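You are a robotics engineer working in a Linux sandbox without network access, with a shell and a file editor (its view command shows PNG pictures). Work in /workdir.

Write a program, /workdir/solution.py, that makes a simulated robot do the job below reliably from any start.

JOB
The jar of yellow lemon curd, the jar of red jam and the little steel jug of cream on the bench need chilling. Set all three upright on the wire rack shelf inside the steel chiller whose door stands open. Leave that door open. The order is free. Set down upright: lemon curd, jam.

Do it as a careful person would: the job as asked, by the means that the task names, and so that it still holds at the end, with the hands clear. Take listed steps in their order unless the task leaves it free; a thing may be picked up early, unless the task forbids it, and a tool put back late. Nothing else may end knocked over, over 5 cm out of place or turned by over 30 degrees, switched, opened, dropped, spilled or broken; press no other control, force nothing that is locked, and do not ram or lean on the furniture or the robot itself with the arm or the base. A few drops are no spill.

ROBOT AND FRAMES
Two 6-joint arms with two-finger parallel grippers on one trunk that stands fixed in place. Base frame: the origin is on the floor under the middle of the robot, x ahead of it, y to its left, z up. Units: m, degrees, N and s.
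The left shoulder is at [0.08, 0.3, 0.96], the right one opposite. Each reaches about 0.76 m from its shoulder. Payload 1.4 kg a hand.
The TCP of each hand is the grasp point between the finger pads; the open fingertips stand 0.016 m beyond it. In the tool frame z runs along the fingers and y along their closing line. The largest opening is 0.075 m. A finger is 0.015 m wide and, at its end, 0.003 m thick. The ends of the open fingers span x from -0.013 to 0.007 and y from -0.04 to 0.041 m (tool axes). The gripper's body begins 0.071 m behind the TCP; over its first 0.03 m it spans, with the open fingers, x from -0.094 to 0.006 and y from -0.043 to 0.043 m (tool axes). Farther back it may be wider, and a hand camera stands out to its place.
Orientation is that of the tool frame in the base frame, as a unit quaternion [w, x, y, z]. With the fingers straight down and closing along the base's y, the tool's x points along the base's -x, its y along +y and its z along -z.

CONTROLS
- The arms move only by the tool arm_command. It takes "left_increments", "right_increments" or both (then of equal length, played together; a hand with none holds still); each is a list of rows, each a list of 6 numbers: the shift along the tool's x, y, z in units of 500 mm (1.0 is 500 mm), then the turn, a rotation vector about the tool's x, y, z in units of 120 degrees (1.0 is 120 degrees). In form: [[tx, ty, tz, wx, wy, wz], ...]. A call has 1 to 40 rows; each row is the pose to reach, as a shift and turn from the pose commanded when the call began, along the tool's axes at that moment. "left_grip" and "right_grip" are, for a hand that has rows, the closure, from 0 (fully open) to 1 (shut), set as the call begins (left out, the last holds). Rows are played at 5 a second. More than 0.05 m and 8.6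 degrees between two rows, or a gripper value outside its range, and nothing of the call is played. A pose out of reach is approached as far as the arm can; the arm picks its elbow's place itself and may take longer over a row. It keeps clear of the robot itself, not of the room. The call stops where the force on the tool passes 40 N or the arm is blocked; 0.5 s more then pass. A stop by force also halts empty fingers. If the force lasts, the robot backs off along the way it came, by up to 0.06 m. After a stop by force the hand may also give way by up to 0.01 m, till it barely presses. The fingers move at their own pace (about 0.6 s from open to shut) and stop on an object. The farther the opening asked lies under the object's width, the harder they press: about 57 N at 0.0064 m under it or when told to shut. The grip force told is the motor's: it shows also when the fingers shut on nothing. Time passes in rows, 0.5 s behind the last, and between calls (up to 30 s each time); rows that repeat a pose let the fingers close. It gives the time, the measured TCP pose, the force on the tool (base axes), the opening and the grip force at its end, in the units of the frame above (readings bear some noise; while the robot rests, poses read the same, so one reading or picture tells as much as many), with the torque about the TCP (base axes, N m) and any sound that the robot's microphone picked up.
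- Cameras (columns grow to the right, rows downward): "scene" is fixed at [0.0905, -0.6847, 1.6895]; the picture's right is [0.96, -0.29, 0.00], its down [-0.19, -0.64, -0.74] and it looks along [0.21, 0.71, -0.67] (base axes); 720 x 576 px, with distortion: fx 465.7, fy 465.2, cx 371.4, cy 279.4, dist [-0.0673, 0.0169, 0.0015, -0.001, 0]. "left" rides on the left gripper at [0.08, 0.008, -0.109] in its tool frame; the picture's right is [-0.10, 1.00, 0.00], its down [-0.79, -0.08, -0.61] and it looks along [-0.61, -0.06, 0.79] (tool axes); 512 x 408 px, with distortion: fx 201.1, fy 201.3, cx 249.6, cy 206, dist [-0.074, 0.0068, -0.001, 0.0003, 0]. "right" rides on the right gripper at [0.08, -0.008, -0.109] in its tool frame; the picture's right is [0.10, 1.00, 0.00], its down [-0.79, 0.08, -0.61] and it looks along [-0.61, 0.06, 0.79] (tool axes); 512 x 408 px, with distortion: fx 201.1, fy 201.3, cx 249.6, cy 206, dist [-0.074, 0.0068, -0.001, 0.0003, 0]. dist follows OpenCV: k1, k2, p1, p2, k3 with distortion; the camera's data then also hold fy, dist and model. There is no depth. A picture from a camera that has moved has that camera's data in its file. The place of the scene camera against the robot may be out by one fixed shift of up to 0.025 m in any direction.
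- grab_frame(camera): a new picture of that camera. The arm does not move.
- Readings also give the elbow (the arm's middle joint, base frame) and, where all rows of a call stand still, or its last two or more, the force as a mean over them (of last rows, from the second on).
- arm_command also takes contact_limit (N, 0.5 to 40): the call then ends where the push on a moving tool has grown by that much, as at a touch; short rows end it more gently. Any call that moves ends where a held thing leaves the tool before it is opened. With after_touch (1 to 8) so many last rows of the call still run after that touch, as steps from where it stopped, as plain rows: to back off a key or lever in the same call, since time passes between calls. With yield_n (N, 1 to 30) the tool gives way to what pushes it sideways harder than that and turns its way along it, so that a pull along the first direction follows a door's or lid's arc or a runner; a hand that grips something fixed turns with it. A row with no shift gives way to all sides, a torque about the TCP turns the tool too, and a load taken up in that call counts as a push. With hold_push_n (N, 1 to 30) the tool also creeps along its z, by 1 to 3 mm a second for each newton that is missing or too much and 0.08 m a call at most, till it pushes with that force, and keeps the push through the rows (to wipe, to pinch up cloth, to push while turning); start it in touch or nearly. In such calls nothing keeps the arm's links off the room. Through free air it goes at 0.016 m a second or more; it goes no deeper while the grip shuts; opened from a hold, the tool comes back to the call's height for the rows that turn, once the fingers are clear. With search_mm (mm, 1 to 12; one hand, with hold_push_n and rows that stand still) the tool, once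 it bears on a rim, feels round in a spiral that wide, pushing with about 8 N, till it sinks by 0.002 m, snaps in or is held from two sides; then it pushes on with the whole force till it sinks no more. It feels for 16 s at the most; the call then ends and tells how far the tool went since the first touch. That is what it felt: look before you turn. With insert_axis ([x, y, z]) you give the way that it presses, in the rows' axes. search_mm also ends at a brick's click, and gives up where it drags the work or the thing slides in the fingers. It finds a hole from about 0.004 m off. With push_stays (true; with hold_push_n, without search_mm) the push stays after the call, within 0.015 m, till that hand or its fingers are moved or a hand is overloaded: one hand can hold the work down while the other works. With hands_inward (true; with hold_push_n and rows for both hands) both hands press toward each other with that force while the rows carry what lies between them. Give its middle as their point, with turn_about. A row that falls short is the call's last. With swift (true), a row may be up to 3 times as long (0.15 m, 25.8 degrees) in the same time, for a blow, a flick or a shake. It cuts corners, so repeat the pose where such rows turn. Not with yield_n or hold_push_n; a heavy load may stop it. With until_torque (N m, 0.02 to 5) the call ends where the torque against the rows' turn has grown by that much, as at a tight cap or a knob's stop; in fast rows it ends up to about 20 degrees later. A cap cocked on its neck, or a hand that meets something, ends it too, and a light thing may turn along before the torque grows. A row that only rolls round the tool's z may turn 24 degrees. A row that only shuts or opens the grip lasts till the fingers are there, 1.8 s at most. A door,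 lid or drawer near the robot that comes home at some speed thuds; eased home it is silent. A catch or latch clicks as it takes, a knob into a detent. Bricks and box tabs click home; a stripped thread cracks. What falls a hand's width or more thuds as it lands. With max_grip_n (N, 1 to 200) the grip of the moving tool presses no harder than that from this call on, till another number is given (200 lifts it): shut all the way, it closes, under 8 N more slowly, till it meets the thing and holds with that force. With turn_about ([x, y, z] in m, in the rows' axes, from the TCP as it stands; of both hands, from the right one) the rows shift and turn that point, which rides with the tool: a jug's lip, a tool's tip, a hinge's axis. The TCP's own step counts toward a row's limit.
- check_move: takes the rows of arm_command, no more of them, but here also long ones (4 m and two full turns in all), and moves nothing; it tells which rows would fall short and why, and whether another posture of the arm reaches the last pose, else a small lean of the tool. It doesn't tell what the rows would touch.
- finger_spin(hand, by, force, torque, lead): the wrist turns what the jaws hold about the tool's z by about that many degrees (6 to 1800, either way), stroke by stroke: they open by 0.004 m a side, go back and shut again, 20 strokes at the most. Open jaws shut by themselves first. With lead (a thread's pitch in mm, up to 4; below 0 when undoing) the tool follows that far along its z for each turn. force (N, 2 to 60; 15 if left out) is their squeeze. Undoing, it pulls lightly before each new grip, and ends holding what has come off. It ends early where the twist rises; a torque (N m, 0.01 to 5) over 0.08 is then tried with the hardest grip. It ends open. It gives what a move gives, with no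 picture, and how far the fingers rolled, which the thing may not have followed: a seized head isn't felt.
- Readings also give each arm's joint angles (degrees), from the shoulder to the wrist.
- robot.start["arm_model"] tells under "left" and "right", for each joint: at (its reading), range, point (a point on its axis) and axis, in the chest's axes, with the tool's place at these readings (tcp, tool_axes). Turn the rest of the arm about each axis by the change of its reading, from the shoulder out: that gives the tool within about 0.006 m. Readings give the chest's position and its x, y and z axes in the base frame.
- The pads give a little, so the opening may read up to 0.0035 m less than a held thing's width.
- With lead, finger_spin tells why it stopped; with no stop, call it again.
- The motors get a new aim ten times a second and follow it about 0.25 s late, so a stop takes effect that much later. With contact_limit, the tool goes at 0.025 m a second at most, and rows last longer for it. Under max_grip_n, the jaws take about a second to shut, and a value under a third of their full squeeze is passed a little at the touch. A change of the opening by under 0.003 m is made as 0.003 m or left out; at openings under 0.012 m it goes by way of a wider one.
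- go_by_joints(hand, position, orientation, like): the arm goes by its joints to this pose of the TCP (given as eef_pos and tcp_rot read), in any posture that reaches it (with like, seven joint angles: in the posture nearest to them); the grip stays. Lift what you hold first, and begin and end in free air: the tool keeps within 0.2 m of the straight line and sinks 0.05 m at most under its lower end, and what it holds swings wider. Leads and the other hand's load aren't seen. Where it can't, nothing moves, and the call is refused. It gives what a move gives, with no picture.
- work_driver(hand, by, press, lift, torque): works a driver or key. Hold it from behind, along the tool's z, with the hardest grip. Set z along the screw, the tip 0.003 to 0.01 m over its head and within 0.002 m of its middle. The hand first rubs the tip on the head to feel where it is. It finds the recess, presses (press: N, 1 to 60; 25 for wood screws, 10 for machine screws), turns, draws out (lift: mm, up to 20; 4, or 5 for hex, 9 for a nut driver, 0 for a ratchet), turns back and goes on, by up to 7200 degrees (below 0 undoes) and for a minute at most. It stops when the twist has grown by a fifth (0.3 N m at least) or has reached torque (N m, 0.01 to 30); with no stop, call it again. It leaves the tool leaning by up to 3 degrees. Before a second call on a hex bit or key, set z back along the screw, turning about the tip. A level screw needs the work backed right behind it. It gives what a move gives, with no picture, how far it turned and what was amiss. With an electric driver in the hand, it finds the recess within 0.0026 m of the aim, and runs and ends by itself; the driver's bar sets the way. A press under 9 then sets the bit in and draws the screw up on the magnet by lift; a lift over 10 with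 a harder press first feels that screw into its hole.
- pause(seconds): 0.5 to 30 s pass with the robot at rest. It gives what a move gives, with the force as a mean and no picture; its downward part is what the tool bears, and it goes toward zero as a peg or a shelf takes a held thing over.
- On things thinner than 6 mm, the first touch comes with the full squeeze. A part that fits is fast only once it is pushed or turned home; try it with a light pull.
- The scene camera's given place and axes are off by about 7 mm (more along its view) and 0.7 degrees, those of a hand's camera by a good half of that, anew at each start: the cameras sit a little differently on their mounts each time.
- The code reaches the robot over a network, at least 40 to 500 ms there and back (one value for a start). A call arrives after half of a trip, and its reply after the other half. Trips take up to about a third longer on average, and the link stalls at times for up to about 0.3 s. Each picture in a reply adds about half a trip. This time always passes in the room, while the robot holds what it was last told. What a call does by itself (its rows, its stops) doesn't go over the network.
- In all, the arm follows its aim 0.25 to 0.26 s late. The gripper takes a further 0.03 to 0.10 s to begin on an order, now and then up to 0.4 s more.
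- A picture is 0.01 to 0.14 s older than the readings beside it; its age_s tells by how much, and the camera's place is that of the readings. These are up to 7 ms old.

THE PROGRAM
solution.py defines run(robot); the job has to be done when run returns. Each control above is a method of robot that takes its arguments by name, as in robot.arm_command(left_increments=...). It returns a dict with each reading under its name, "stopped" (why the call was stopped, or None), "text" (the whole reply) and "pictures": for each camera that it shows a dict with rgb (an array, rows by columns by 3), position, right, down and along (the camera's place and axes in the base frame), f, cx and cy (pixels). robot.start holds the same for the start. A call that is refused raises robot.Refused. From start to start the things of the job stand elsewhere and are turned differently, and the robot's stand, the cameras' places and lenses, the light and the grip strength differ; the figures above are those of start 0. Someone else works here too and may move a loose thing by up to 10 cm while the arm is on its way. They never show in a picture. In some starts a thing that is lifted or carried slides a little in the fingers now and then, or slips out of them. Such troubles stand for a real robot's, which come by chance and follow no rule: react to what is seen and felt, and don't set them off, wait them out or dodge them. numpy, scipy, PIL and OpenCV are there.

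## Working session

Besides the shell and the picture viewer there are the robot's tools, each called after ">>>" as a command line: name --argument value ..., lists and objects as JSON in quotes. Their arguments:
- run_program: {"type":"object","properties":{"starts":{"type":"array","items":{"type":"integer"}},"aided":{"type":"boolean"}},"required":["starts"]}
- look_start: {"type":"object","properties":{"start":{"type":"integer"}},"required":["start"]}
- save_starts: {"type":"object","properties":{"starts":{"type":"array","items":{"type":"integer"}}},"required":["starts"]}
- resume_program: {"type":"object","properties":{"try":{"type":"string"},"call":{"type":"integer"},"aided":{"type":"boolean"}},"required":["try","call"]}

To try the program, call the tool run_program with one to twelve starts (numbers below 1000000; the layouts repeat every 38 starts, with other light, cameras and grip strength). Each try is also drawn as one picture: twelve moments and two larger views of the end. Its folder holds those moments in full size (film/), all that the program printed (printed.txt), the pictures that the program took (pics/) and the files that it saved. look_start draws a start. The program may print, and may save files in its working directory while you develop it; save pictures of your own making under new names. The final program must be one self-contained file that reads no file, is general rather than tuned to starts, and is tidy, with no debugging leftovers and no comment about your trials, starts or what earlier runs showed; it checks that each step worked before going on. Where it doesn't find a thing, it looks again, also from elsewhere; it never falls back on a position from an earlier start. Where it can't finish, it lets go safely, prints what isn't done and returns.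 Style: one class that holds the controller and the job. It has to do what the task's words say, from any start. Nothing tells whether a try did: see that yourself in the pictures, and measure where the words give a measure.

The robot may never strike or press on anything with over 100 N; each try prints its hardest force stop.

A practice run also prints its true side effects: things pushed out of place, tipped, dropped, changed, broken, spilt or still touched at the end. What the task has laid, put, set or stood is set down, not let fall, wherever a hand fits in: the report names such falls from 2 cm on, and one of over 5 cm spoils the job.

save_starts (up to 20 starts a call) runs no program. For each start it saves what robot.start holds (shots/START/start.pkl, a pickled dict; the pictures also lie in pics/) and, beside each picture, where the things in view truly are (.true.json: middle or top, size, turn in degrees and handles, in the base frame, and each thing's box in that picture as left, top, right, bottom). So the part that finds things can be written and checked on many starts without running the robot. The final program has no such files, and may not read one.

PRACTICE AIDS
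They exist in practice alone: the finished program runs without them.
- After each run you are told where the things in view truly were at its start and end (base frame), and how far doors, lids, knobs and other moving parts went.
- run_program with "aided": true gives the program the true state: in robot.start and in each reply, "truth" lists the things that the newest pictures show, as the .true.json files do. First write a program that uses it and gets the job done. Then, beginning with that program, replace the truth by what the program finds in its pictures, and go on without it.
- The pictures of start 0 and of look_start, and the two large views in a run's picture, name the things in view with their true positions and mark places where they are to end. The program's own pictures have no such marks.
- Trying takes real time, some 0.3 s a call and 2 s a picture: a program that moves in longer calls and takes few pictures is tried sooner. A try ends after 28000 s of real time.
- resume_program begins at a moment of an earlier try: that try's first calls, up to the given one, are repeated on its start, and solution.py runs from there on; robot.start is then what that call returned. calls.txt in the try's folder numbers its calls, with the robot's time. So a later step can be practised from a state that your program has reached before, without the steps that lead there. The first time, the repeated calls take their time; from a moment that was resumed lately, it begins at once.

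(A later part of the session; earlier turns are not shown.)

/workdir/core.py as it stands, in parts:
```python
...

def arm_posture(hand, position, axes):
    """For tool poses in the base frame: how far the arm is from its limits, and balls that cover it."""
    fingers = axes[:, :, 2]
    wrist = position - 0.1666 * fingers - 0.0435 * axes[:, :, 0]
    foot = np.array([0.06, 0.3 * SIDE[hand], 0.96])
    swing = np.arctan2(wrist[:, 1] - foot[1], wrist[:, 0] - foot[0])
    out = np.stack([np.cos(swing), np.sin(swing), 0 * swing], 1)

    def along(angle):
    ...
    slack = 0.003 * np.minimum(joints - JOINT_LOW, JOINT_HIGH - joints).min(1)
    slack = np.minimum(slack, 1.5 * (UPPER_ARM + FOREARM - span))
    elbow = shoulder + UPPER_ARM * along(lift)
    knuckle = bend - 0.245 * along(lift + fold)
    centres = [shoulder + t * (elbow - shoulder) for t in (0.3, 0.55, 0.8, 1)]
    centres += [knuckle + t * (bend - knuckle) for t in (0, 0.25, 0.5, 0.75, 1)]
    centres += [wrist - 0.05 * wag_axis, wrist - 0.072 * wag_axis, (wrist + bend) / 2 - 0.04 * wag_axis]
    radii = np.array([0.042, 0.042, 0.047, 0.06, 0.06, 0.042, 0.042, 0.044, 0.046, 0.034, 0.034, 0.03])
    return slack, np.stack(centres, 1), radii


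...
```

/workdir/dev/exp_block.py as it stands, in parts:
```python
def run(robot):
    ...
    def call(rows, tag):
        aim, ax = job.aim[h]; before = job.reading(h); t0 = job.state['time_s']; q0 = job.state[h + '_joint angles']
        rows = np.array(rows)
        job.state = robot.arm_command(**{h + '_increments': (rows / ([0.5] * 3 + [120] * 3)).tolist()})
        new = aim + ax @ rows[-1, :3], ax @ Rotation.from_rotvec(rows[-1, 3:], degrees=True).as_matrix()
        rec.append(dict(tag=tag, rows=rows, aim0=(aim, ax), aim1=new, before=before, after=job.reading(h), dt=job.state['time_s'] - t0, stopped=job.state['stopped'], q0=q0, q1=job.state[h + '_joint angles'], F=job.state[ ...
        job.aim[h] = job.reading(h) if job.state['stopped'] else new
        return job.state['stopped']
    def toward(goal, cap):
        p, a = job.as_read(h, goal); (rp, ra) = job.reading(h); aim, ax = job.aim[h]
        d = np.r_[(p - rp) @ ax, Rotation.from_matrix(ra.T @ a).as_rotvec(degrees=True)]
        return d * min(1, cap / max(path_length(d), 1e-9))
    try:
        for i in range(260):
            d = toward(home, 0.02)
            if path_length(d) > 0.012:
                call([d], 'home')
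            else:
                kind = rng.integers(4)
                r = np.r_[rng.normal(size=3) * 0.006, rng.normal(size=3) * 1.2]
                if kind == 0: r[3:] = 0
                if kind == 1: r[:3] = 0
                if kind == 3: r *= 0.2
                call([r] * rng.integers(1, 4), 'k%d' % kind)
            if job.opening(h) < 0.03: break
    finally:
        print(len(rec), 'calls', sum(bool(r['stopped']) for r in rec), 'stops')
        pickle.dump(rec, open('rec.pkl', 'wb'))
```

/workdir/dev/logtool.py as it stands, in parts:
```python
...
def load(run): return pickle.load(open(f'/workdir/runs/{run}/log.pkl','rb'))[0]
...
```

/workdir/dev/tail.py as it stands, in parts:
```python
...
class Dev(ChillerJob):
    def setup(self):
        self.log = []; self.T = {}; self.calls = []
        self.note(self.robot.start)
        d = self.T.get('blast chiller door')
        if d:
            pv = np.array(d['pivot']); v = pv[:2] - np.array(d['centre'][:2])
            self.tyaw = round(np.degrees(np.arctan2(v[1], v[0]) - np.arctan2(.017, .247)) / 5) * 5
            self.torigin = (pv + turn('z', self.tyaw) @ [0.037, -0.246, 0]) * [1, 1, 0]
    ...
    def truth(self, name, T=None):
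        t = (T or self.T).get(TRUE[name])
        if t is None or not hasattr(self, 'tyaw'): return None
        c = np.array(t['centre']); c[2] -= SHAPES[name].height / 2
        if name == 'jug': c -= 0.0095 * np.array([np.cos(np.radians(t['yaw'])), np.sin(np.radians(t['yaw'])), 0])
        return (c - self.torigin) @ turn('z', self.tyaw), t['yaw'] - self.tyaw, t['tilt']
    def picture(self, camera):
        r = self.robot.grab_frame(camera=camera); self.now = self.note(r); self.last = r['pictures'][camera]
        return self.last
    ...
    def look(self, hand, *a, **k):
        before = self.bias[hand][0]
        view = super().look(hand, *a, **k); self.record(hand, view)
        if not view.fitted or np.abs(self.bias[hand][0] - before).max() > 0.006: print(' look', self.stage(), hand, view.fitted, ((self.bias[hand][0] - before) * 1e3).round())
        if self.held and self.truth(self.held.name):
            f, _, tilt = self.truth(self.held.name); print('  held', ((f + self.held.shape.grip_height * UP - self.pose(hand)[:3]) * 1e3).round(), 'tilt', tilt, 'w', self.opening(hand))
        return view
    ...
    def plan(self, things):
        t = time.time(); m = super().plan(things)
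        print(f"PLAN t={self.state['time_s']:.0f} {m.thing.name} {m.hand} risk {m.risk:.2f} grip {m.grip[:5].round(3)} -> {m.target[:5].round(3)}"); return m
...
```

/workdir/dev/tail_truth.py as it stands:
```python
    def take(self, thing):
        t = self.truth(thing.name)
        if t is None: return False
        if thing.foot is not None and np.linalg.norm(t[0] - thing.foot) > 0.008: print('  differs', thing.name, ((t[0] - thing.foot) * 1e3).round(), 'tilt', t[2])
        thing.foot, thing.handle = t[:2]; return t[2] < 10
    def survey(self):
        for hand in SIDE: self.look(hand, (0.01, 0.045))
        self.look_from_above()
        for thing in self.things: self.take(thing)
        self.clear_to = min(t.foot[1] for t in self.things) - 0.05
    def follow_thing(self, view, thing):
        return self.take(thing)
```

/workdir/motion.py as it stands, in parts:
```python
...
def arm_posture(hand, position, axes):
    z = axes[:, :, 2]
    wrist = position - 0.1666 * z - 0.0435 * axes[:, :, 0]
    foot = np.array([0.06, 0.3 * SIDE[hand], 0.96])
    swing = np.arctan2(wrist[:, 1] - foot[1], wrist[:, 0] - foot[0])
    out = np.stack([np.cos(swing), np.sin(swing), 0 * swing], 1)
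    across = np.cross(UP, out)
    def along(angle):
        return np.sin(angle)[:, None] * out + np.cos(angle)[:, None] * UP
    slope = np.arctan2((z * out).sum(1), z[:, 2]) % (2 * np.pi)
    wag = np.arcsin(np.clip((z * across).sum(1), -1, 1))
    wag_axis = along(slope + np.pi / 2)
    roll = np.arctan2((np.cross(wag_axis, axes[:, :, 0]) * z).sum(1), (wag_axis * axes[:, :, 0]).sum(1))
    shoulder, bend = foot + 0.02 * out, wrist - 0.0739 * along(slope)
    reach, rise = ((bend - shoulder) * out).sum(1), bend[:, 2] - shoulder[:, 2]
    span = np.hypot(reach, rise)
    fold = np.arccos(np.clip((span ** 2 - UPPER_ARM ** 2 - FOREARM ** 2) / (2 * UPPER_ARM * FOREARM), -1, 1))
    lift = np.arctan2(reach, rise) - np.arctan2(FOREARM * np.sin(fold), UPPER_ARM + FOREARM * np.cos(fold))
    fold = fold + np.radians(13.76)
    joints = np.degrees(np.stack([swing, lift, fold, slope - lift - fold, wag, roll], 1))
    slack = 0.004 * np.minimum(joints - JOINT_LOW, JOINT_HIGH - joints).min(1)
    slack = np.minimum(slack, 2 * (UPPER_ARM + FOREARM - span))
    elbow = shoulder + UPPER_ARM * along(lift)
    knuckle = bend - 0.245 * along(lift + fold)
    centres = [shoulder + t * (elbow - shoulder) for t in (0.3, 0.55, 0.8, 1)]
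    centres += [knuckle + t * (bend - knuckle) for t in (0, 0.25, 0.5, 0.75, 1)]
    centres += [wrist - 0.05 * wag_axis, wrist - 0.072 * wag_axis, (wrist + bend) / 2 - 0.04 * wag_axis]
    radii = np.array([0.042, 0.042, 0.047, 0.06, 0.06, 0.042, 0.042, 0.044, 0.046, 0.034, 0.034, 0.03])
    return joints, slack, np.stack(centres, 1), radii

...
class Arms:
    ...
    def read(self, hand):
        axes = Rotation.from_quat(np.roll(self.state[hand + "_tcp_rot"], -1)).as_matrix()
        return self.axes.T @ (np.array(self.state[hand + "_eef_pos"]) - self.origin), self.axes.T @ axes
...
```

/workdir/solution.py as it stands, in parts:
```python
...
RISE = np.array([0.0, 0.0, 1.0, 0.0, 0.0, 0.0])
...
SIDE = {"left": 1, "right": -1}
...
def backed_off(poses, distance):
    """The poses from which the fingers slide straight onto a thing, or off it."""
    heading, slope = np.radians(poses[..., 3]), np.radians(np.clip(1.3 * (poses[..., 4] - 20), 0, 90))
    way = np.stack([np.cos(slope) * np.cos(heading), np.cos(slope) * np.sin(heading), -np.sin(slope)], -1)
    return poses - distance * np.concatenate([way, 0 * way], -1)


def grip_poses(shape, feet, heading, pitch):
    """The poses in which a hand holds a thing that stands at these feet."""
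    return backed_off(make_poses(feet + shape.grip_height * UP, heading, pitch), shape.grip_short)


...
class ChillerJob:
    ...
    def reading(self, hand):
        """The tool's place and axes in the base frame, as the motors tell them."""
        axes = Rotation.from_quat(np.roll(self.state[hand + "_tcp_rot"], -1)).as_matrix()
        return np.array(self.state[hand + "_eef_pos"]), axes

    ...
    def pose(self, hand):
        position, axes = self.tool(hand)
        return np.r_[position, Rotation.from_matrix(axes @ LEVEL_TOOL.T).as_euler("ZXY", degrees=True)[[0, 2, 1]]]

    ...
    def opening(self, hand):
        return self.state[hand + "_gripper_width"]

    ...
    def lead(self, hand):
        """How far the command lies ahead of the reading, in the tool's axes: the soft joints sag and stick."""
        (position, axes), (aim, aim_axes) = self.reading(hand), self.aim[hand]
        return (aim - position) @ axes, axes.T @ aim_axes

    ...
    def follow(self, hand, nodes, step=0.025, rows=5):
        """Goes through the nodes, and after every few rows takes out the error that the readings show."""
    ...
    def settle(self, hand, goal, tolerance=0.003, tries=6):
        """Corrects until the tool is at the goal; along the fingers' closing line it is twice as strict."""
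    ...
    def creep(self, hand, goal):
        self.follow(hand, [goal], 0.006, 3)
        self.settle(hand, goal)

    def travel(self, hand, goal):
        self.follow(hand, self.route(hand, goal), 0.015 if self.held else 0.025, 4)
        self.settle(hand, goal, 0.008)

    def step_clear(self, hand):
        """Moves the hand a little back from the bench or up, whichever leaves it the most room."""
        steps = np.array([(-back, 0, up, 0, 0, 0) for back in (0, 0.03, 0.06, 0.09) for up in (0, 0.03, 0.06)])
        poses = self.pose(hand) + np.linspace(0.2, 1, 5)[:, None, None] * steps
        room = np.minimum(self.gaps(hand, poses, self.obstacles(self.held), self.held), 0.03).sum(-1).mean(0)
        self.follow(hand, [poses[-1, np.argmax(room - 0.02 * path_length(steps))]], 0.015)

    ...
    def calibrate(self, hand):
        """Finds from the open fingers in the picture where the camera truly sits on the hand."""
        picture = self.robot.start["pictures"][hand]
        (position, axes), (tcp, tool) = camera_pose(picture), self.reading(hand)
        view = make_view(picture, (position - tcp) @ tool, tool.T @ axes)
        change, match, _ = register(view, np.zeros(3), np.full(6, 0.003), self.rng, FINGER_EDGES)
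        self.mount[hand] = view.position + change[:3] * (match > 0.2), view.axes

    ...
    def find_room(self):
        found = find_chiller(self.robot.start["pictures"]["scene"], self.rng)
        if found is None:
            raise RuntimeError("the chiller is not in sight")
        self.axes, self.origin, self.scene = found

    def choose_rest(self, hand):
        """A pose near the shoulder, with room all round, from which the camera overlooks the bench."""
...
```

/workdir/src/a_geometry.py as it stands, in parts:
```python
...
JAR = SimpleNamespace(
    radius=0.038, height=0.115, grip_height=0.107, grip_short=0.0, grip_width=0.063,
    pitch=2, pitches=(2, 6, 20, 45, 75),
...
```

View /tmp/v.png

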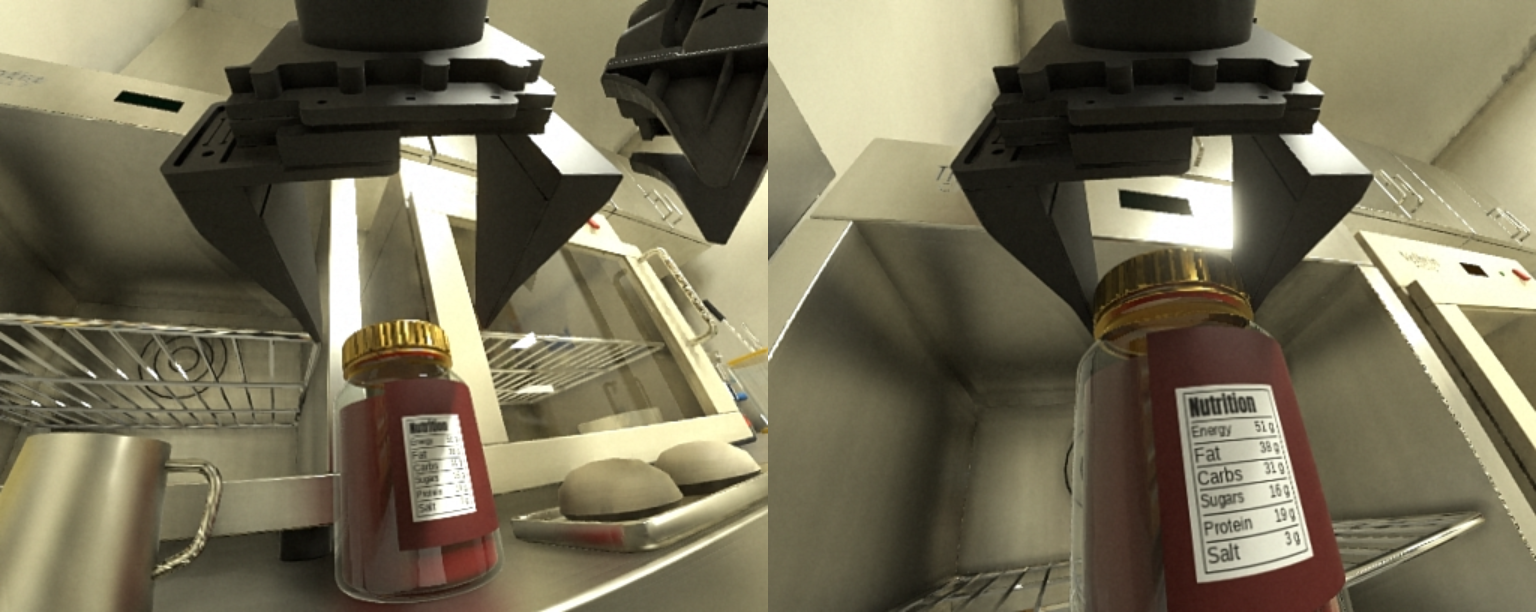

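```bash
cd /workdir && cat > dev/exp_probe.py <<'EOF'


def run(robot):
    np.set_printoptions(suppress=True, linewidth=200)
    job = Dev(robot); job.setup()
    for hand in SIDE: job.calibrate(hand)
    job.find_room()
    for hand in SIDE:
        job.rest[hand] = job.choose_rest(hand); job.step_clear(hand); job.travel(hand, job.rest[hand])
    job.survey()
    for _ in range(3):
        m = job.plan(job.things); h = m.hand; thing = m.thing; grip = m.grip; planned = thing.foot
        job.travel(h, backed_off(grip, 0.09) + 0.015 * RISE)
        job.follow_thing(job.look(h), thing)
        if np.linalg.norm(thing.foot - planned) < 0.02: break
    for d in (0.06, 0.03):
        grip = grip_poses(thing.shape, thing.foot, grip[3], 2); job.creep(h, backed_off(grip, d)); job.follow_thing(job.look(h), thing)
    job.creep(h, grip)
    for z in (0.119, 0.115, 0.107, 0.103, 0.099, 0.096, 0.093, 0.090, 0.087, 0.084):
        g = grip.copy(); g[2] = 0.9 + z
        job.follow(h, [g], 0.005); job.settle(h, g, 0.0015, 4)
        p0 = job.pose(h); F0 = job.state[h + '_contact_force']
        job.grip(h, 1.0); w = job.opening(h); p1 = job.pose(h)
        job.picture(h); t = job.truth(thing.name)
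        print(z, p0[:3].round(4), p0[3:].round(1), 'lead', (job.lead(h)[0] * 1e3).round(), 'F', F0, 'w', w, 'moved', ((p1 - p0)[:3] * 1e3).round(1), 'jar', t[0].round(3), t[2])
        job.grip(h, 0.0)
    pickle.dump((job.log, job.calls), open('log.pkl', 'wb'))
EOF
cat src/*.py dev/tail.py dev/tail_truth.py dev/exp_probe.py > solution.py
```

```text
(no output)
```

>>> run_program --starts '[1]' --aided true

```text
start 1: the program ran to its end; ended at 103 s after 78 calls; force stops 0; side effects: preserve is still touched; picture: runs/018_start1/film.png
truly, at the start (base frame, m): little milk jug middle [0.508, -0.013, 0.93], turned 41.0 degrees; lemon curd jar middle [0.51, 0.17, 0.957], turned 59.0 degrees; strawberry jam jar middle [0.544, -0.117, 0.957], turned 165.0 degrees; small dough roll tray middle [0.5, -0.293, 0.906], turned -90.0 degrees; right dough roll middle [0.5, -0.343, 0.92], turned 90.0 degrees; left dough roll middle [0.5, -0.243, 0.92], turned 90.0 degrees; spare lids drawer middle [0.624, 0.33, 0.711], slid to 0.0 (shut 0.0, open 0.42); blast chiller door middle [0.296, 0.569, 1.105], turned to 90.0 degrees (shut 0.0, open 100.0); dough prover door middle [0.598, -0.251, 1.106], turned to 0.0 degrees (shut 0.0, open 100.0); water jug middle [0.536, -0.597, 0.965], turned -130.0 degrees; prover water dish middle [0.69, -0.34, 0.968], turned 90.0 degrees; bulk cupboard left door middle [0.478, -0.208, 0.501], turned to 0.0 degrees (shut 0.0, open 100.0)
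truly, at the end (base frame, m): little milk jug middle [0.508, -0.013, 0.93], turned 41.0 degrees; blast chiller shelf top [0.75, 0.34, 1.06], turned 90.0 degrees; lemon curd jar middle [0.51, 0.169, 0.957], turned 59.0 degrees; strawberry jam jar middle [0.544, -0.117, 0.957], turned 165.0 degrees; left dough roll middle [0.5, -0.243, 0.92], turned 90.0 degrees; small dough roll tray middle [0.5, -0.293, 0.906], turned -90.0 degrees; right dough roll middle [0.5, -0.343, 0.92], turned 90.0 degrees; spare lids drawer middle [0.624, 0.33, 0.711], slid to 0.0 (shut 0.0, open 0.42); dough prover door middle [0.598, -0.251, 1.106], turned to 0.0 degrees (shut 0.0, open 100.0); blast chiller switch middle [0.575, 0.17, 1.346], turned to 0.0 degrees (shut 0.0, open 24.0)
truly, parts that move: spare lids drawer slides from 0 (shut) to 420 (open) mm: 0 at the start, 0 to 0 on the way, 0 at the end; blast chiller door turns from 0 (shut) to 100 (open) degrees: 90 at the start, 90 to 90 on the way, 90 at the end; dough prover door turns from 0 (shut) to 100 (open) degrees: 0 at the start, 0 to 0 on the way, 0 at the end; bulk cupboard left door turns from 0 (shut) to 100 (open) degrees: 0 at the start, 0 to 0 on the way, 0 at the end; blast chiller switch turns from 0 (shut) to 24 (open) degrees: 0 at the start, 0 to 0 on the way, 0 at the end
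 look survey left True [ 22.  -4. -10.]
 look survey right True [14. -4. -6.]
PLAN t=19 lemon curd left risk 0.01 grip [-0.07  -0.17   1.006  0.     2.   ] -> [0.072 0.125 1.167 0.    2.   ]
0.119 [-0.0697 -0.1702  1.0225] [-0.1  1.3 -0.1] lead [4. 1. 1.] F [-2.0, 0.7, 1.0] w 0.0 moved [0.1 0.5 0. ] jar [-0.07 -0.17  0.9 ] 0
0.115 [-0.0694 -0.1704  1.0162] [-0.   1.9  0.1] lead [5. 1. 0.] F [0.7, 0.4, 2.6] w 0.063 moved [ 0.1  0.5 -0.1] jar [-0.07 -0.17  0.9 ] 0
0.107 [-0.0705 -0.1698  1.0055] [ 0.1  2.2 -0.1] lead [-0. -0.  2.] F [-2.1, 2.0, 0.1] w 0.0633 moved [ 0.2  0.2 -0.1] jar [-0.07 -0.17  0.9 ] 0
0.103 [-0.0695 -0.1705  1.0034] [-0.   1.9 -0.2] lead [ 4.  1. -1.] F [-0.6, -0.1, 1.6] w 0.0633 moved [-0.1  0.1  0. ] jar [-0.07  -0.171  0.9  ] 0
0.099 [-0.0704 -0.1703  0.9982] [-0.   2.2 -0. ] lead [ 3.  1. -0.] F [-0.3, 1.1, 1.8] w 0.0633 moved [-0.1 -0.   0. ] jar [-0.07  -0.171  0.9  ] 0
0.096 [-0.0698 -0.17    0.9968] [-0.   1.9 -0.1] lead [ 4.  1. -0.] F [0.3, -0.4, 3.8] w 0.0633 moved [-0.2 -0.2 -0.3] jar [-0.07  -0.171  0.9  ] 0
0.093 [-0.0697 -0.1698  0.9935] [ 0.1  2.2 -0. ] lead [ 3.  1. -0.] F [1.6, -0.5, 1.8] w 0.066 moved [-0.4 -0.3 -0.1] jar [-0.07  -0.171  0.9  ] 0
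0.09 [-0.0702 -0.1697  0.9914] [0.1 2.1 0. ] lead [ 5.  1. -0.] F [-0.3, 0.9, 1.6] w 0.068 moved [0. 0. 0.] jar [-0.07 -0.17  0.9 ] 0
0.087 [-0.0692 -0.1697  0.9872] [0.1 2.2 0. ] lead [ 5.  0. -1.] F [-0.8, -0.2, 1.7] w 0.073 moved [-0.   0.5  0.2] jar [-0.07  -0.171  0.9  ] 0
0.084 [-0.0698 -0.1706  0.9858] [-0.1  1.4 -0.3] lead [14.  3. -3.] F [-0.6, 0.9, -0.7] w 0.0745 moved [-0.2 -0.3 -0.1] jar [-0.07  -0.171  0.9  ] 0
```

```bash
cd /workdir && sed -i 's/grip_height=0.107/grip_height=0.100/' src/a_geometry.py && python - <<'EOF'
s=open('dev/exp_block.py').read()
s=s.replace("""            if job.opening(h) < 0.03: break
""","""            if job.opening(h) < 0.03: break
            if i < 12 or i % 12 == 0:
                job.picture(h); t = job.truth(m.thing.name); p = job.pose(h)
                print(f"{job.state['time_s']:.0f}:{p[2]:.3f}:{(t[0][2] + .1 - p[2]) * 1e3:.0f}/{t[2]}", end=' ')
""").replace("range(260)","range(200)").replace("1.19,","1.17,")
open('dev/exp_block.py','w').write(s)
EOF
cat src/*.py dev/tail.py dev/tail_truth.py dev/exp_block.py > solution.py
```

```text
(no output)
```

>>> run_program --starts '[1,4]' --aided true

```text
start 1: the program ran to its end; ended at 279 s after 260 calls; force stops 0; side effects: preserve is still touched; picture: runs/019_start1/film.png
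truly, at the start (base frame, m): little milk jug middle [0.508, -0.013, 0.93], turned 41.0 degrees; lemon curd jar middle [0.51, 0.17, 0.957], turned 59.0 degrees; strawberry jam jar middle [0.544, -0.117, 0.957], turned 165.0 degrees; small dough roll tray middle [0.5, -0.293, 0.906], turned -90.0 degrees; right dough roll middle [0.5, -0.343, 0.92], turned 90.0 degrees; left dough roll middle [0.5, -0.243, 0.92], turned 90.0 degrees; spare lids drawer middle [0.624, 0.33, 0.711], slid to 0.0 (shut 0.0, open 0.42); blast chiller door middle [0.296, 0.569, 1.105], turned to 90.0 degrees (shut 0.0, open 100.0); dough prover door middle [0.598, -0.251, 1.106], turned to 0.0 degrees (shut 0.0, open 100.0); water jug middle [0.536, -0.597, 0.965], turned -130.0 degrees; prover water dish middle [0.69, -0.34, 0.968], turned 90.0 degrees; bulk cupboard left door middle [0.478, -0.208, 0.501], turned to 0.0 degrees (shut 0.0, open 100.0)
truly, at the end (base frame, m): little milk jug middle [0.508, -0.013, 0.93], turned 41.0 degrees; blast chiller shelf top [0.75, 0.34, 1.06], turned 90.0 degrees; lemon curd jar middle [0.5, 0.16, 1.111], turned 64.0 degrees; strawberry jam jar middle [0.544, -0.117, 0.957], turned 165.0 degrees; blast chiller switch middle [0.575, 0.17, 1.346], turned to 0.0 degrees (shut 0.0, open 24.0); left dough roll middle [0.5, -0.243, 0.92], turned 90.0 degrees; small dough roll tray middle [0.5, -0.293, 0.906], turned -90.0 degrees; right dough roll middle [0.5, -0.343, 0.92], turned 90.0 degrees; dough prover door middle [0.598, -0.251, 1.106], turned to 0.0 degrees (shut 0.0, open 100.0)
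truly, parts that move: spare lids drawer slides from 0 (shut) to 420 (open) mm: 0 at the start, 0 to 0 on the way, 0 at the end; blast chiller door turns from 0 (shut) to 100 (open) degrees: 90 at the start, 90 to 90 on the way, 90 at the end; dough prover door turns from 0 (shut) to 100 (open) degrees: 0 at the start, 0 to 0 on the way, 0 at the end; bulk cupboard left door turns from 0 (shut) to 100 (open) degrees: 0 at the start, 0 to 0 on the way, 0 at the end; blast chiller switch turns from 0 (shut) to 24 (open) degrees: 0 at the start, 0 to 0 on the way, 0 at the end
 look survey left True [ 22.  -4. -12.]
 look survey right True [13. -5. -5.]
PLAN t=20 lemon curd left risk 0.00 grip [-0.07 -0.17  1.    0.    2.  ] -> [ 0.072 -0.125  1.16   0.     2.   ]
50:1.046:-3/0 52:1.068:-3/0 53:1.085:-3/1 54:1.106:-3/0 56:1.123:-3/1 57:1.145:-7/0 58:1.163:-6/0 60:1.165:-6/0 62:1.166:-8/1 63:1.163:-8/1 64:1.150:-7/1 66:1.172:-7/2 67:1.158:-6/2 81:1.174:-6/2 94:1.169:-6/1 109:1.187:-6/2 121:1.173:-6/1 134:1.172:-6/0 148:1.181:-6/3 162:1.178:-6/1 176:1.178:-6/1 189:1.169:-7/0 202:1.178:-6/1 216:1.175:-10/2 229:1.142:-16/3 242:1.166:-16/1 257:1.164:-16/0 271:1.172:-15/1 200 calls 7 stops

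start 4: the program ran to its end; ended at 269 s after 267 calls; force stops 0; side effects: preserve is still touched; picture: runs/019_start4/film.png
truly, at the start (base frame, m): little milk jug middle [0.352, 0.096, 0.93], turned -178.0 degrees; lemon curd jar middle [0.365, 0.223, 0.957], turned 59.0 degrees; strawberry jam jar middle [0.363, -0.052, 0.957], turned -164.0 degrees; blast chiller door middle [0.146, 0.419, 1.105], turned to 90.0 degrees (shut 0.0, open 100.0); dough prover door middle [0.448, -0.401, 1.106], turned to 0.0 degrees (shut 0.0, open 100.0); right dough roll middle [0.35, -0.268, 0.92], turned 90.0 degrees; small dough roll tray middle [0.35, -0.218, 0.906], turned -90.0 degrees; prover water dish middle [0.54, -0.49, 0.968], turned 90.0 degrees; water jug middle [0.386, -0.747, 0.965], turned -130.0 degrees; left dough roll middle [0.35, -0.168, 0.92], turned 90.0 degrees; spare lids drawer middle [0.474, 0.18, 0.711], slid to 0.0 (shut 0.0, open 0.42); blast chiller switch middle [0.425, 0.02, 1.346], turned to 0.0 degrees (shut 0.0, open 24.0)
truly, at the end (base frame, m): little milk jug middle [0.352, 0.096, 0.93], turned -178.0 degrees; blast chiller shelf top [0.6, 0.19, 1.06], turned 90.0 degrees; lemon curd jar middle [0.365, 0.223, 0.957], turned 59.0 degrees; strawberry jam jar middle [0.346, -0.057, 1.105], turned -169.0 degrees; right dough roll middle [0.35, -0.268, 0.92], turned 90.0 degrees; blast chiller switch middle [0.425, 0.02, 1.346], turned to 0.0 degrees (shut 0.0, open 24.0); small dough roll tray middle [0.35, -0.218, 0.906], turned -90.0 degrees; left dough roll middle [0.35, -0.168, 0.92], turned 90.0 degrees; dough prover door middle [0.448, -0.401, 1.106], turned to 0.0 degrees (shut 0.0, open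 100.0); prover water dish middle [0.54, -0.49, 0.968], turned 90.0 degrees; dough prover switch middle [0.455, -0.56, 1.346], turned to 0.0 degrees (shut 0.0, open 24.0)
truly, parts that move: blast chiller door turns from 0 (shut) to 100 (open) degrees: 90 at the start, 90 to 90 on the way, 90 at the end; dough prover door turns from 0 (shut) to 100 (open) degrees: 0 at the start, 0 to 0 on the way, 0 at the end; spare lids drawer slides from 0 (shut) to 420 (open) mm: 0 at the start, 0 to 0 on the way, 0 at the end; blast chiller switch turns from 0 (shut) to 24 (open) degrees: 0 at the start, 0 to 0 on the way, 0 at the end; mint leaves drawer slides from 0 (shut) to 115 (open) mm: 0 at the start, 0 to 0 on the way, 0 at the end; dough prover switch turns from 0 (shut) to 24 (open) degrees: 0 at the start, 0 to 0 on the way, 0 at the end
 look survey left True [3. 6. 5.]
PLAN t=20 jam left risk 0.11 grip [ -0.067  -0.242   1.    -18.      6.   ] -> [  0.072   0.      1.16  -15.      2.   ]
 look pick left True [-1.  1. -8.]
58:1.048:-6/2 59:1.070:-6/2 60:1.089:-6/3 61:1.109:-5/4 62:1.129:-5/4 63:1.149:-5/5 64:1.168:-5/5 66:1.167:-6/5 67:1.173:-6/6 68:1.167:-5/5 69:1.159:-5/6 70:1.174:-4/7 72:1.161:-6/3 84:1.170:-5/6 97:1.161:-6/5 110:1.187:-5/7 122:1.174:-5/6 134:1.171:-6/5 147:1.162:-8/6 160:1.171:-8/9 172:1.171:-8/7 185:1.157:-7/6 197:1.173:-12/7 210:1.162:-12/6 223:1.177:-14/10 235:1.177:-14/9 248:1.165:-15/10 260:1.164:-19/10 200 calls 0 stops
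```

```bash
cd /workdir && cat > /tmp/an.py <<'EOF'
import pickle,sys; sys.path.insert(0,'/workdir')
from core import *
import core,inspect
np.set_printoptions(suppress=True,precision=1,linewidth=220)
src=inspect.getsource(arm_posture).replace("return slack, np.stack(centres, 1), radii","return joints").replace('def arm_posture','def ik'); exec(src)
def ang(a,b): return Rotation.from_matrix(a.T@b).as_rotvec(degrees=True)
for run in ('019_start1','019_start4'):
    rec=pickle.load(open(f'runs/{run}/rec.pkl','rb')); rows=[]
    for i,r in enumerate(rec):
        lag=np.linalg.norm(r['aim1'][0]-r['after'][0])*1e3; al=np.linalg.norm(ang(r['after'][1],r['aim1'][1]))
        lag0=np.linalg.norm(r['aim0'][0]-r['before'][0])*1e3; al0=np.linalg.norm(ang(r['before'][1],r['aim0'][1]))
        dq=ik('left',r['aim1'][0][None],r['aim1'][1][None])[0]-ik('left',r['after'][0][None],r['after'][1][None])[0]
        dq0=ik('left',r['aim0'][0][None],r['aim0'][1][None])[0]-ik('left',r['before'][0][None],r['before'][1][None])[0]
        rows.append((lag,al,*dq))
        nxt=i+1<len(rec) and rec[i+1]['stopped']
        if r['stopped'] or nxt: print(i,r['tag'],len(r['rows']),r['rows'][-1]*([1e3]*3+[1]*3),f"lag0 {lag0:.0f} {al0:.1f} lag {lag:.0f} {al:.1f}",dq0,dq,f"dt {r['dt']:.1f}",'STOP' if r['stopped'] else '')
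    rows=np.array(rows); ok=np.array([not r['stopped'] for r in rec])
    print(run,'ok max',rows[ok].max(0),'min',rows[ok].min(0),'p90',np.percentile(rows[ok],90,0))
EOF
python /tmp/an.py
```

```text
74 home 1 [  4.1 -11.8   0.1  -0.6  -0.4   0.9] lag0 63 11.1 lag 60 11.1 [ 0.1 -1.7 -2.7 -6.6 -0.1 -0.2] [-0.3 -0.7 -2.8 -7.6  0.7  0.2] dt 0.9 
75 k3 1 [-2.  -0.6  1.6 -0.3 -0.3  0.1] lag0 60 11.1 lag 106 20.2 [-0.3 -0.7 -2.8 -7.6  0.7  0.2] [ -0.4  -2.1  -4.1 -14.1   0.8   0.2] dt 1.5 STOP
90 k2 2 [-4.1  6.5  8.3  1.   0.4 -0.5] lag0 10 0.8 lag 11 1.0 [ 0.1  0.7 -1.9  0.5 -0.2 -0.2] [ 0.2  0.8 -2.   0.3 -0.4 -0. ] dt 1.1 
91 home 1 [12.7 -8.2 -7.5 -1.5 -0.4  1.3] lag0 11 1.0 lag 53 10.2 [ 0.2  0.8 -2.   0.3 -0.4 -0. ] [-0.1 -0.9 -2.  -7.4  0.3  0.2] dt 1.5 STOP
109 k2 2 [-4.6  0.3  8.4 -1.8 -2.4 -1.6] lag0 12 1.5 lag 14 2.3 [-0.1  0.7 -1.7 -0.6  0.2  0.3] [-0.   0.5 -1.5 -1.2  0.3 -0.2] dt 1.6 
110 home 1 [  9.7   1.  -13.4   1.1   0.6   0.1] lag0 14 2.3 lag 62 11.4 [-0.   0.5 -1.5 -1.2  0.3 -0.2] [ 0.1 -2.4 -2.  -6.9 -0.5 -0.2] dt 1.4 STOP
149 k1 2 [0.  0.  0.  0.3 0.  0.6] lag0 14 2.3 lag 14 2.0 [ 0.  -0.5 -0.6 -1.   0.3 -0.2] [ 0.1 -0.6 -0.8 -0.7 -0.2  0. ] dt 1.2 
150 k0 1 [10.4 -2.3  6.3  0.   0.   0. ] lag0 14 2.0 lag 49 9.9 [ 0.1 -0.6 -0.8 -0.7 -0.2  0. ] [ 0.1 -0.5 -1.7 -7.7 -0.2  0.1] dt 1.4 STOP
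153 home 1 [-19.9  -1.7  -1.2   0.2  -2.6  -1.3] lag0 21 2.6 lag 23 3.1 [ 0.  -1.1 -1.5  0.   0.2 -0.1] [-0.1 -0.7 -1.9 -0.4  0.5 -0.1] dt 0.9 
154 k1 1 [ 0.   0.   0.  -0.   0.3 -0.7] lag0 23 3.1 lag 65 11.5 [-0.1 -0.7 -1.9 -0.4  0.5 -0.1] [-0.  -1.8 -3.1 -6.6  0.4 -0.1] dt 1.5 STOP
158 home 1 [-13.5  -1.4   0.9  -0.   -2.1  -0.8] lag0 25 3.5 lag 27 3.6 [ 0.  -0.9 -1.6 -1.1  0.5  0.3] [ 0.  -0.8 -2.1 -0.6  0.6  0. ] dt 0.9 
159 k3 3 [ 0.5  0.3 -1.3  0.1 -0.4 -0. ] lag0 27 3.6 lag 68 12.5 [ 0.  -0.8 -2.1 -0.6  0.6  0. ] [-0.1 -2.1 -2.4 -8.2  0.7  0.4] dt 1.9 STOP
173 k3 2 [-0.3  0.   1.6  0.4 -0.2 -0.3] lag0 22 2.9 lag 22 3.2 [ 0.4 -0.5 -1.8 -0.6 -0.3  0.2] [ 0.6 -0.4 -1.8 -0.9 -0.9 -0. ] dt 1.2 
174 k2 3 [ 7.7 -0.8 -4.2 -0.1 -3.1 -2.1] lag0 22 3.2 lag 64 11.8 [ 0.6 -0.4 -1.8 -0.9 -0.9 -0. ] [ 0.2 -2.4 -1.9 -7.4 -0.2 -0.4] dt 1.8 STOP
019_start1 ok max [68.  11.8  0.8  1.4  0.1  1.6  1.   0.6] min [ 2.1  0.2 -0.5 -2.6 -3.2 -8.1 -0.9 -0.8] p90 [61.3 11.   0.4  0.7 -0.8  0.8  0.6  0.3]
019_start4 ok max [62.  10.3 -3.9 -3.2  1.4 -3.4  5.5  1.2] min [44.7  7.8 -5.  -5.4 -1.1 -6.8  3.5 -0.9] p90 [59.2  9.7 -4.1 -3.5  0.8 -3.9  4.8  0.5]
```

```bash
cd /workdir && cat >> /tmp/an.py <<'EOF'
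print()
for run,n in (('019_start1',76),('019_start4',200)):
    rec=pickle.load(open(f'runs/{run}/rec.pkl','rb'))[:n]; out=[]
    for i,r in enumerate(rec):
        lag=np.linalg.norm(r['aim1'][0]-r['after'][0])*1e3; al=np.linalg.norm(ang(r['after'][1],r['aim1'][1]))
        mv=np.linalg.norm(r['after'][0]-r['before'][0])*1e3; ma=np.linalg.norm(ang(r['before'][1],r['after'][1]))
        dq=ik('left',r['aim1'][0][None],r['aim1'][1][None])[0]-ik('left',r['after'][0][None],r['after'][1][None])[0]
        out.append((lag,al,mv,ma,i,r['tag'],len(r['rows']),r['rows'][-1]*([1e3]*3+[1]*3),dq,r['dt'],np.array(r['F'])))
    out.sort(key=lambda o:-o[0])
    for o in out[:24 if n<100 else 5]: print(f"lag {o[0]:.1f} {o[1]:.1f} moved {o[2]:.1f} {o[3]:.1f}",*o[4:9],f'{o[9]:.1f}',o[10])
EOF
python /tmp/an.py | tail -30
```

```text
lag 105.8 20.2 moved 43.7 9.0 75 k3 1 [-2.  -0.6  1.6 -0.3 -0.3  0.1] [ -0.4  -2.1  -4.1 -14.1   0.8   0.2] 1.5 [ 0.4 -0.2 -3. ]
lag 68.0 11.7 moved 2.2 0.5 66 k0 1 [-5.5 -2.3 -1.3  0.   0.   0. ] [ 0.  -2.2 -2.8 -6.6  0.1 -0.3] 0.9 [ 1.   1.7 -8.7]
lag 66.9 11.8 moved 4.7 1.0 51 k2 2 [-9.2  3.7 -2.1  0.4 -0.4 -0.1] [ 0.3 -2.5 -2.4 -6.6 -0.4 -0.4] 1.2 [-0.1 -1.  -9.5]
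lag 65.9 11.3 moved 16.9 4.0 12 k2 1 [ 1.3 12.7 -6.7 -0.5  2.5  0.8] [ 0.5 -2.6 -2.6 -6.  -0.1 -0.3] 1.3 [ -1.3   1.3 -10.1]
lag 65.3 11.4 moved 12.1 0.8 33 home 1 [-5.2 11.2  5.6  0.1  0.1  0.3] [ 0.5 -2.1 -2.8 -6.3 -0.4 -0.3] 0.9 [ 0.6 -0.3 -9. ]
lag 65.1 11.3 moved 18.2 0.3 6 home 1 [-19.8  -1.9   2.1   0.1  -0.1  -0. ] [ 0.5 -2.6 -2.3 -6.4 -0.7 -0.1] 1.3 [ 1.4  0.2 -9.1]
lag 64.8 10.9 moved 16.7 0.5 4 home 1 [-19.5  -3.    3.2   0.    0.1  -0. ] [ 0.1 -2.6 -2.6 -5.8 -0.1  0. ] 1.4 [  1.2  -1.1 -11.4]
lag 63.9 11.2 moved 3.0 0.8 72 k0 3 [-6.4  3.4 -2.9  0.   0.   0. ] [ 0.2 -2.1 -2.5 -6.5 -0.2 -0.3] 1.3 [-0.5 -0.9 -7.8]
lag 63.4 11.1 moved 8.7 0.6 52 k0 1 [-4.5  4.1 -2.8  0.   0.   0. ] [ 0.5 -2.4 -2.3 -6.3 -0.7 -0.4] 0.9 [-0.4 -0.6 -8.3]
lag 63.1 11.2 moved 1.1 0.3 65 k3 1 [-0.1 -1.7 -0.  -0.4  0.3 -0. ] [ 0.1 -1.9 -2.4 -6.7  0.  -0.4] 1.0 [ 0.4  0.1 -6.2]
lag 63.1 10.9 moved 18.0 1.0 30 home 1 [-12.1  15.4   4.1  -0.2  -0.3  -0.3] [ 0.2 -2.2 -2.7 -5.9  0.  -0.3] 0.9 [-2.1 -0.6 -9.5]
lag 63.1 10.9 moved 21.7 0.2 5 home 1 [-19.7  -2.5   2.2   0.1  -0.1  -0. ] [ 0.2 -2.2 -2.5 -6.2 -0.3 -0.1] 1.3 [ 0.5  0.4 -7.5]
lag 63.1 11.0 moved 2.5 1.3 7 k1 2 [ 0.   0.   0.   1.1  0.5 -0.6] [ 0.8 -2.4 -2.4 -6.  -0.9 -0.6] 1.6 [ 0.9 -1.2 -6.7]
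lag 62.9 11.1 moved 8.9 0.4 73 k0 2 [0.2 7.1 4.3 0.  0.  0. ] [ 0.1 -1.7 -2.7 -6.6 -0.1 -0.2] 1.5 [-0.7 -0.9 -7.8]
lag 62.2 10.6 moved 10.7 0.8 19 home 1 [-6.8 11.5  0.5 -0.3 -0.3  0.4] [ 0.3 -2.1 -2.8 -5.6 -0.1 -0.2] 0.9 [-1.   0.3 -8. ]
lag 62.0 10.8 moved 17.4 0.5 2 home 1 [-19.3  -3.5   3.9   0.    0.1   0. ] [-0.2 -2.3 -2.5 -5.8  0.2 -0.1] 1.5 [ -0.9  -0.1 -11. ]
lag 62.0 11.4 moved 5.1 1.2 64 k1 1 [ 0.   0.   0.   1.7 -0.8 -1. ] [ 0.3 -2.1 -1.8 -7.3 -0.3 -0.5] 0.9 [ 3.4 -3.2 -3.1]
lag 61.6 11.6 moved 3.1 1.8 44 k1 1 [ 0.   0.   0.   2.2 -1.2 -0.4] [ 0.6 -2.2 -1.4 -7.9 -0.5 -0. ] 0.9 [ 5.7 -3.8 -1.9]
lag 61.6 11.5 moved 20.3 0.3 10 k0 1 [  7.8   6.  -16.3   0.    0.    0. ] [ 0.2 -2.4 -1.6 -7.5  0.1 -0.2] 1.3 [ 5.8 -1.9 -1.5]
lag 61.6 11.4 moved 2.1 0.9 8 k1 2 [ 0.   0.   0.   0.7 -0.9 -0.2] [ 0.4 -2.3 -1.5 -7.5 -0.3 -0.2] 1.5 [ 5.9 -3.7 -1.6]
lag 61.3 10.6 moved 20.9 0.2 3 home 1 [-19.4  -3.5   3.4   0.    0.   -0. ] [ 0.  -2.2 -2.6 -5.7 -0.  -0.1] 1.3 [-1.9  2.7 -9.9]
lag 61.3 11.0 moved 2.3 0.3 21 k0 2 [-1.8 -4.9  4.5  0.   0.   0. ] [ 0.1 -1.1 -2.9 -7.1  0.3  0.2] 1.1 [-2.6  2.6 -7.1]
lag 61.2 10.6 moved 14.5 0.7 0 home 1 [-19.2  -3.6   4.2   0.    0.1   0. ] [-0.1 -2.3 -2.7 -5.7  0.2 -0.1] 0.9 [  1.8   1.1 -11. ]
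lag 61.1 10.9 moved 7.3 0.3 32 k0 3 [-1.1 -5.1 -1.9  0.   0.   0. ] [-0.  -2.1 -2.3 -6.6  0.5  0.2] 1.3 [ 0.8  0.1 -5.1]
lag 62.0 10.1 moved 9.7 3.9 65 home 1 [-2.8  5.4 -3.6 -3.8  0.5 -0.5] [-4.7 -4.3 -1.  -4.6  4.6 -0.1] 0.9 [ 0.4  3.  -8.7]
lag 61.9 10.2 moved 3.9 0.4 76 k0 3 [-4.   3.2  0.7  0.   0.   0. ] [-4.2 -5.1 -0.3 -4.6  4.1 -0.2] 1.3 [-0.3  0.3 -8.2]
lag 61.3 9.8 moved 1.2 0.7 7 k1 2 [ 0.   0.   0.   1.1  0.5 -0.6] [-4.3 -5.1 -0.3 -4.2  4.  -0.2] 1.3 [ 0.5  0.4 -8.7]
lag 61.3 10.0 moved 5.0 3.8 159 home 1 [-2.2  1.9 -1.6 -1.   3.4  1.1] [-4.5 -5.  -0.3 -4.5  4.2 -0.3] 0.8 [ 0.7  1.4 -9. ]
lag 61.1 9.5 moved 19.2 0.4 6 home 1 [-20.    0.2  -0.8  -0.   -0.5  -0.1] [-4.6 -4.9 -0.4 -4.4  4.9  0.2] 1.1 [ -0.7   2.6 -10.6]
```

```bash
cd /workdir
python - <<'EOF'
s=open('dev/exp_block.py').read()
s=s.replace("        rows = np.array(rows)\n","""        rows = np.array(rows) - EASE * bool(rec); rows = np.r_[rows, rows[-1:] + EASE]
""").replace("def run(robot):","EASE = np.array([0.0034, 0, 0, 0, 0.8, 0])\ndef run(robot):")
s=s.replace("job.aim[h] = job.reading(h) if job.state['stopped'] else new","job.aim[h] = new")
s=s.replace("if i < 12 or i % 12 == 0:","if i % 50 == 0:")
open('dev/exp_block2.py','w').write(s)
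EOF
cat src/*.py dev/tail.py dev/tail_truth.py dev/exp_block2.py > solution.py
```

```text
(no output)
```

>>> run_program --starts '[1,2]' --aided true

```text
start 1: the program ran to its end; ended at 61 s after 41 calls; force stops 0; side effects: none; picture: runs/020_start1/film.png
truly, at the start (base frame, m): little milk jug middle [0.508, -0.013, 0.93], turned 41.0 degrees; lemon curd jar middle [0.51, 0.17, 0.957], turned 59.0 degrees; strawberry jam jar middle [0.544, -0.117, 0.957], turned 165.0 degrees; small dough roll tray middle [0.5, -0.293, 0.906], turned -90.0 degrees; right dough roll middle [0.5, -0.343, 0.92], turned 90.0 degrees; left dough roll middle [0.5, -0.243, 0.92], turned 90.0 degrees; spare lids drawer middle [0.624, 0.33, 0.711], slid to 0.0 (shut 0.0, open 0.42); blast chiller door middle [0.296, 0.569, 1.105], turned to 90.0 degrees (shut 0.0, open 100.0); dough prover door middle [0.598, -0.251, 1.106], turned to 0.0 degrees (shut 0.0, open 100.0); water jug middle [0.536, -0.597, 0.965], turned -130.0 degrees; prover water dish middle [0.69, -0.34, 0.968], turned 90.0 degrees; bulk cupboard left door middle [0.478, -0.208, 0.501], turned to 0.0 degrees (shut 0.0, open 100.0)
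truly, at the end (base frame, m): little milk jug middle [0.508, -0.013, 0.93], turned 41.0 degrees; blast chiller shelf top [0.75, 0.34, 1.06], turned 90.0 degrees; lemon curd jar middle [0.524, 0.101, 0.957], turned 64.0 degrees; strawberry jam jar middle [0.544, -0.117, 0.957], turned 165.0 degrees; blast chiller switch middle [0.575, 0.17, 1.346], turned to 0.0 degrees (shut 0.0, open 24.0); left dough roll middle [0.5, -0.243, 0.92], turned 90.0 degrees; small dough roll tray middle [0.5, -0.293, 0.906], turned -90.0 degrees; right dough roll middle [0.5, -0.343, 0.92], turned 90.0 degrees; dough prover door middle [0.598, -0.251, 1.106], turned to 0.0 degrees (shut 0.0, open 100.0)
truly, parts that move: spare lids drawer slides from 0 (shut) to 420 (open) mm: 0 at the start, 0 to 0 on the way, 0 at the end; blast chiller door turns from 0 (shut) to 100 (open) degrees: 90 at the start, 90 to 90 on the way, 90 at the end; dough prover door turns from 0 (shut) to 100 (open) degrees: 0 at the start, 0 to 0 on the way, 0 at the end; bulk cupboard left door turns from 0 (shut) to 100 (open) degrees: 0 at the start, 0 to 0 on the way, 0 at the end; blast chiller switch turns from 0 (shut) to 24 (open) degrees: 0 at the start, 0 to 0 on the way, 0 at the end
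 look survey left True [ 22.  -4. -12.]
 look survey right True [14. -4. -6.]
PLAN t=20 lemon curd left risk 0.00 grip [-0.07 -0.17  1.    0.    2.  ] -> [ 0.072 -0.125  1.16   0.     2.   ]
  differs lemon curd [ 20. -59.   0.] tilt 0
PLAN t=29 lemon curd left risk 0.00 grip [-0.05  -0.229  1.     0.     6.   ] -> [ 0.072 -0.125  1.16   0.     2.   ]
58:1.046:-3/1 2 calls 1 stops

start 2: the program ran to its end; ended at 310 s after 242 calls; force stops 0; side effects: preserve is still touched; picture: runs/020_start2/film.png
truly, at the start (base frame, m): little milk jug middle [0.449, -0.078, 0.93], turned -12.0 degrees; blast chiller shelf top [0.7, 0.19, 1.06], turned 90.0 degrees; lemon curd jar middle [0.474, 0.06, 0.957], turned -39.0 degrees; strawberry jam jar middle [0.467, -0.179, 0.957], turned 87.0 degrees; left dough roll middle [0.45, -0.295, 0.92], turned 90.0 degrees; small dough roll tray middle [0.45, -0.345, 0.906], turned -90.0 degrees; right dough roll middle [0.45, -0.395, 0.92], turned 90.0 degrees; blast chiller door middle [0.246, 0.419, 1.105], turned to 90.0 degrees (shut 0.0, open 100.0); spare lids drawer middle [0.574, 0.18, 0.711], slid to 0.0 (shut 0.0, open 0.42); dough prover door middle [0.548, -0.401, 1.106], turned to 0.0 degrees (shut 0.0, open 100.0); prover water dish middle [0.64, -0.49, 0.968], turned 90.0 degrees; bulk cupboard left door middle [0.428, -0.358, 0.501], turned to 0.0 degrees (shut 0.0, open 100.0)
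truly, at the end (base frame, m): little milk jug middle [0.449, -0.078, 0.93], turned -12.0 degrees; blast chiller shelf top [0.7, 0.19, 1.06], turned 90.0 degrees; lemon curd jar middle [0.447, 0.055, 1.111], turned -43.0 degrees; strawberry jam jar middle [0.467, -0.179, 0.957], turned 87.0 degrees; blast chiller switch middle [0.525, 0.02, 1.346], turned to 0.0 degrees (shut 0.0, open 24.0); left dough roll middle [0.45, -0.295, 0.92], turned 90.0 degrees; small dough roll tray middle [0.45, -0.345, 0.906], turned -90.0 degrees; right dough roll middle [0.45, -0.395, 0.92], turned 90.0 degrees; dough prover door middle [0.548, -0.401, 1.106], turned to 0.0 degrees (shut 0.0, open 100.0); blast chiller door middle [0.246, 0.419, 1.105], turned to 90.0 degrees (shut 0.0, open 100.0)
truly, parts that move: blast chiller door turns from 0 (shut) to 100 (open) degrees: 90 at the start, 90 to 90 on the way, 90 at the end; spare lids drawer slides from 0 (shut) to 420 (open) mm: 0 at the start, 0 to 0 on the way, 0 at the end; dough prover door turns from 0 (shut) to 100 (open) degrees: 0 at the start, 0 to 0 on the way, 0 at the end; bulk cupboard left door turns from 0 (shut) to 100 (open) degrees: 0 at the start, 0 to 0 on the way, 0 at the end; mint leaves drawer slides from 0 (shut) to 115 (open) mm: 0 at the start, 0 to 0 on the way, 0 at the end; blast chiller switch turns from 0 (shut) to 24 (open) degrees: 0 at the start, 0 to 0 on the way, 0 at the end
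 look survey left True [  3.  -3. -10.]
 look survey right True [ 0. -1. 14.]
PLAN t=21 lemon curd left risk 0.02 grip [-0.056 -0.13   1.     0.     6.   ] -> [  0.072   0.      1.16  -12.      2.   ]
 look pick left True [ 7.  2. -0.]
59:1.046:-2/0 122:1.171:-2/4 185:1.174:-2/4 248:1.166:-5/5 200 calls 0 stops
```

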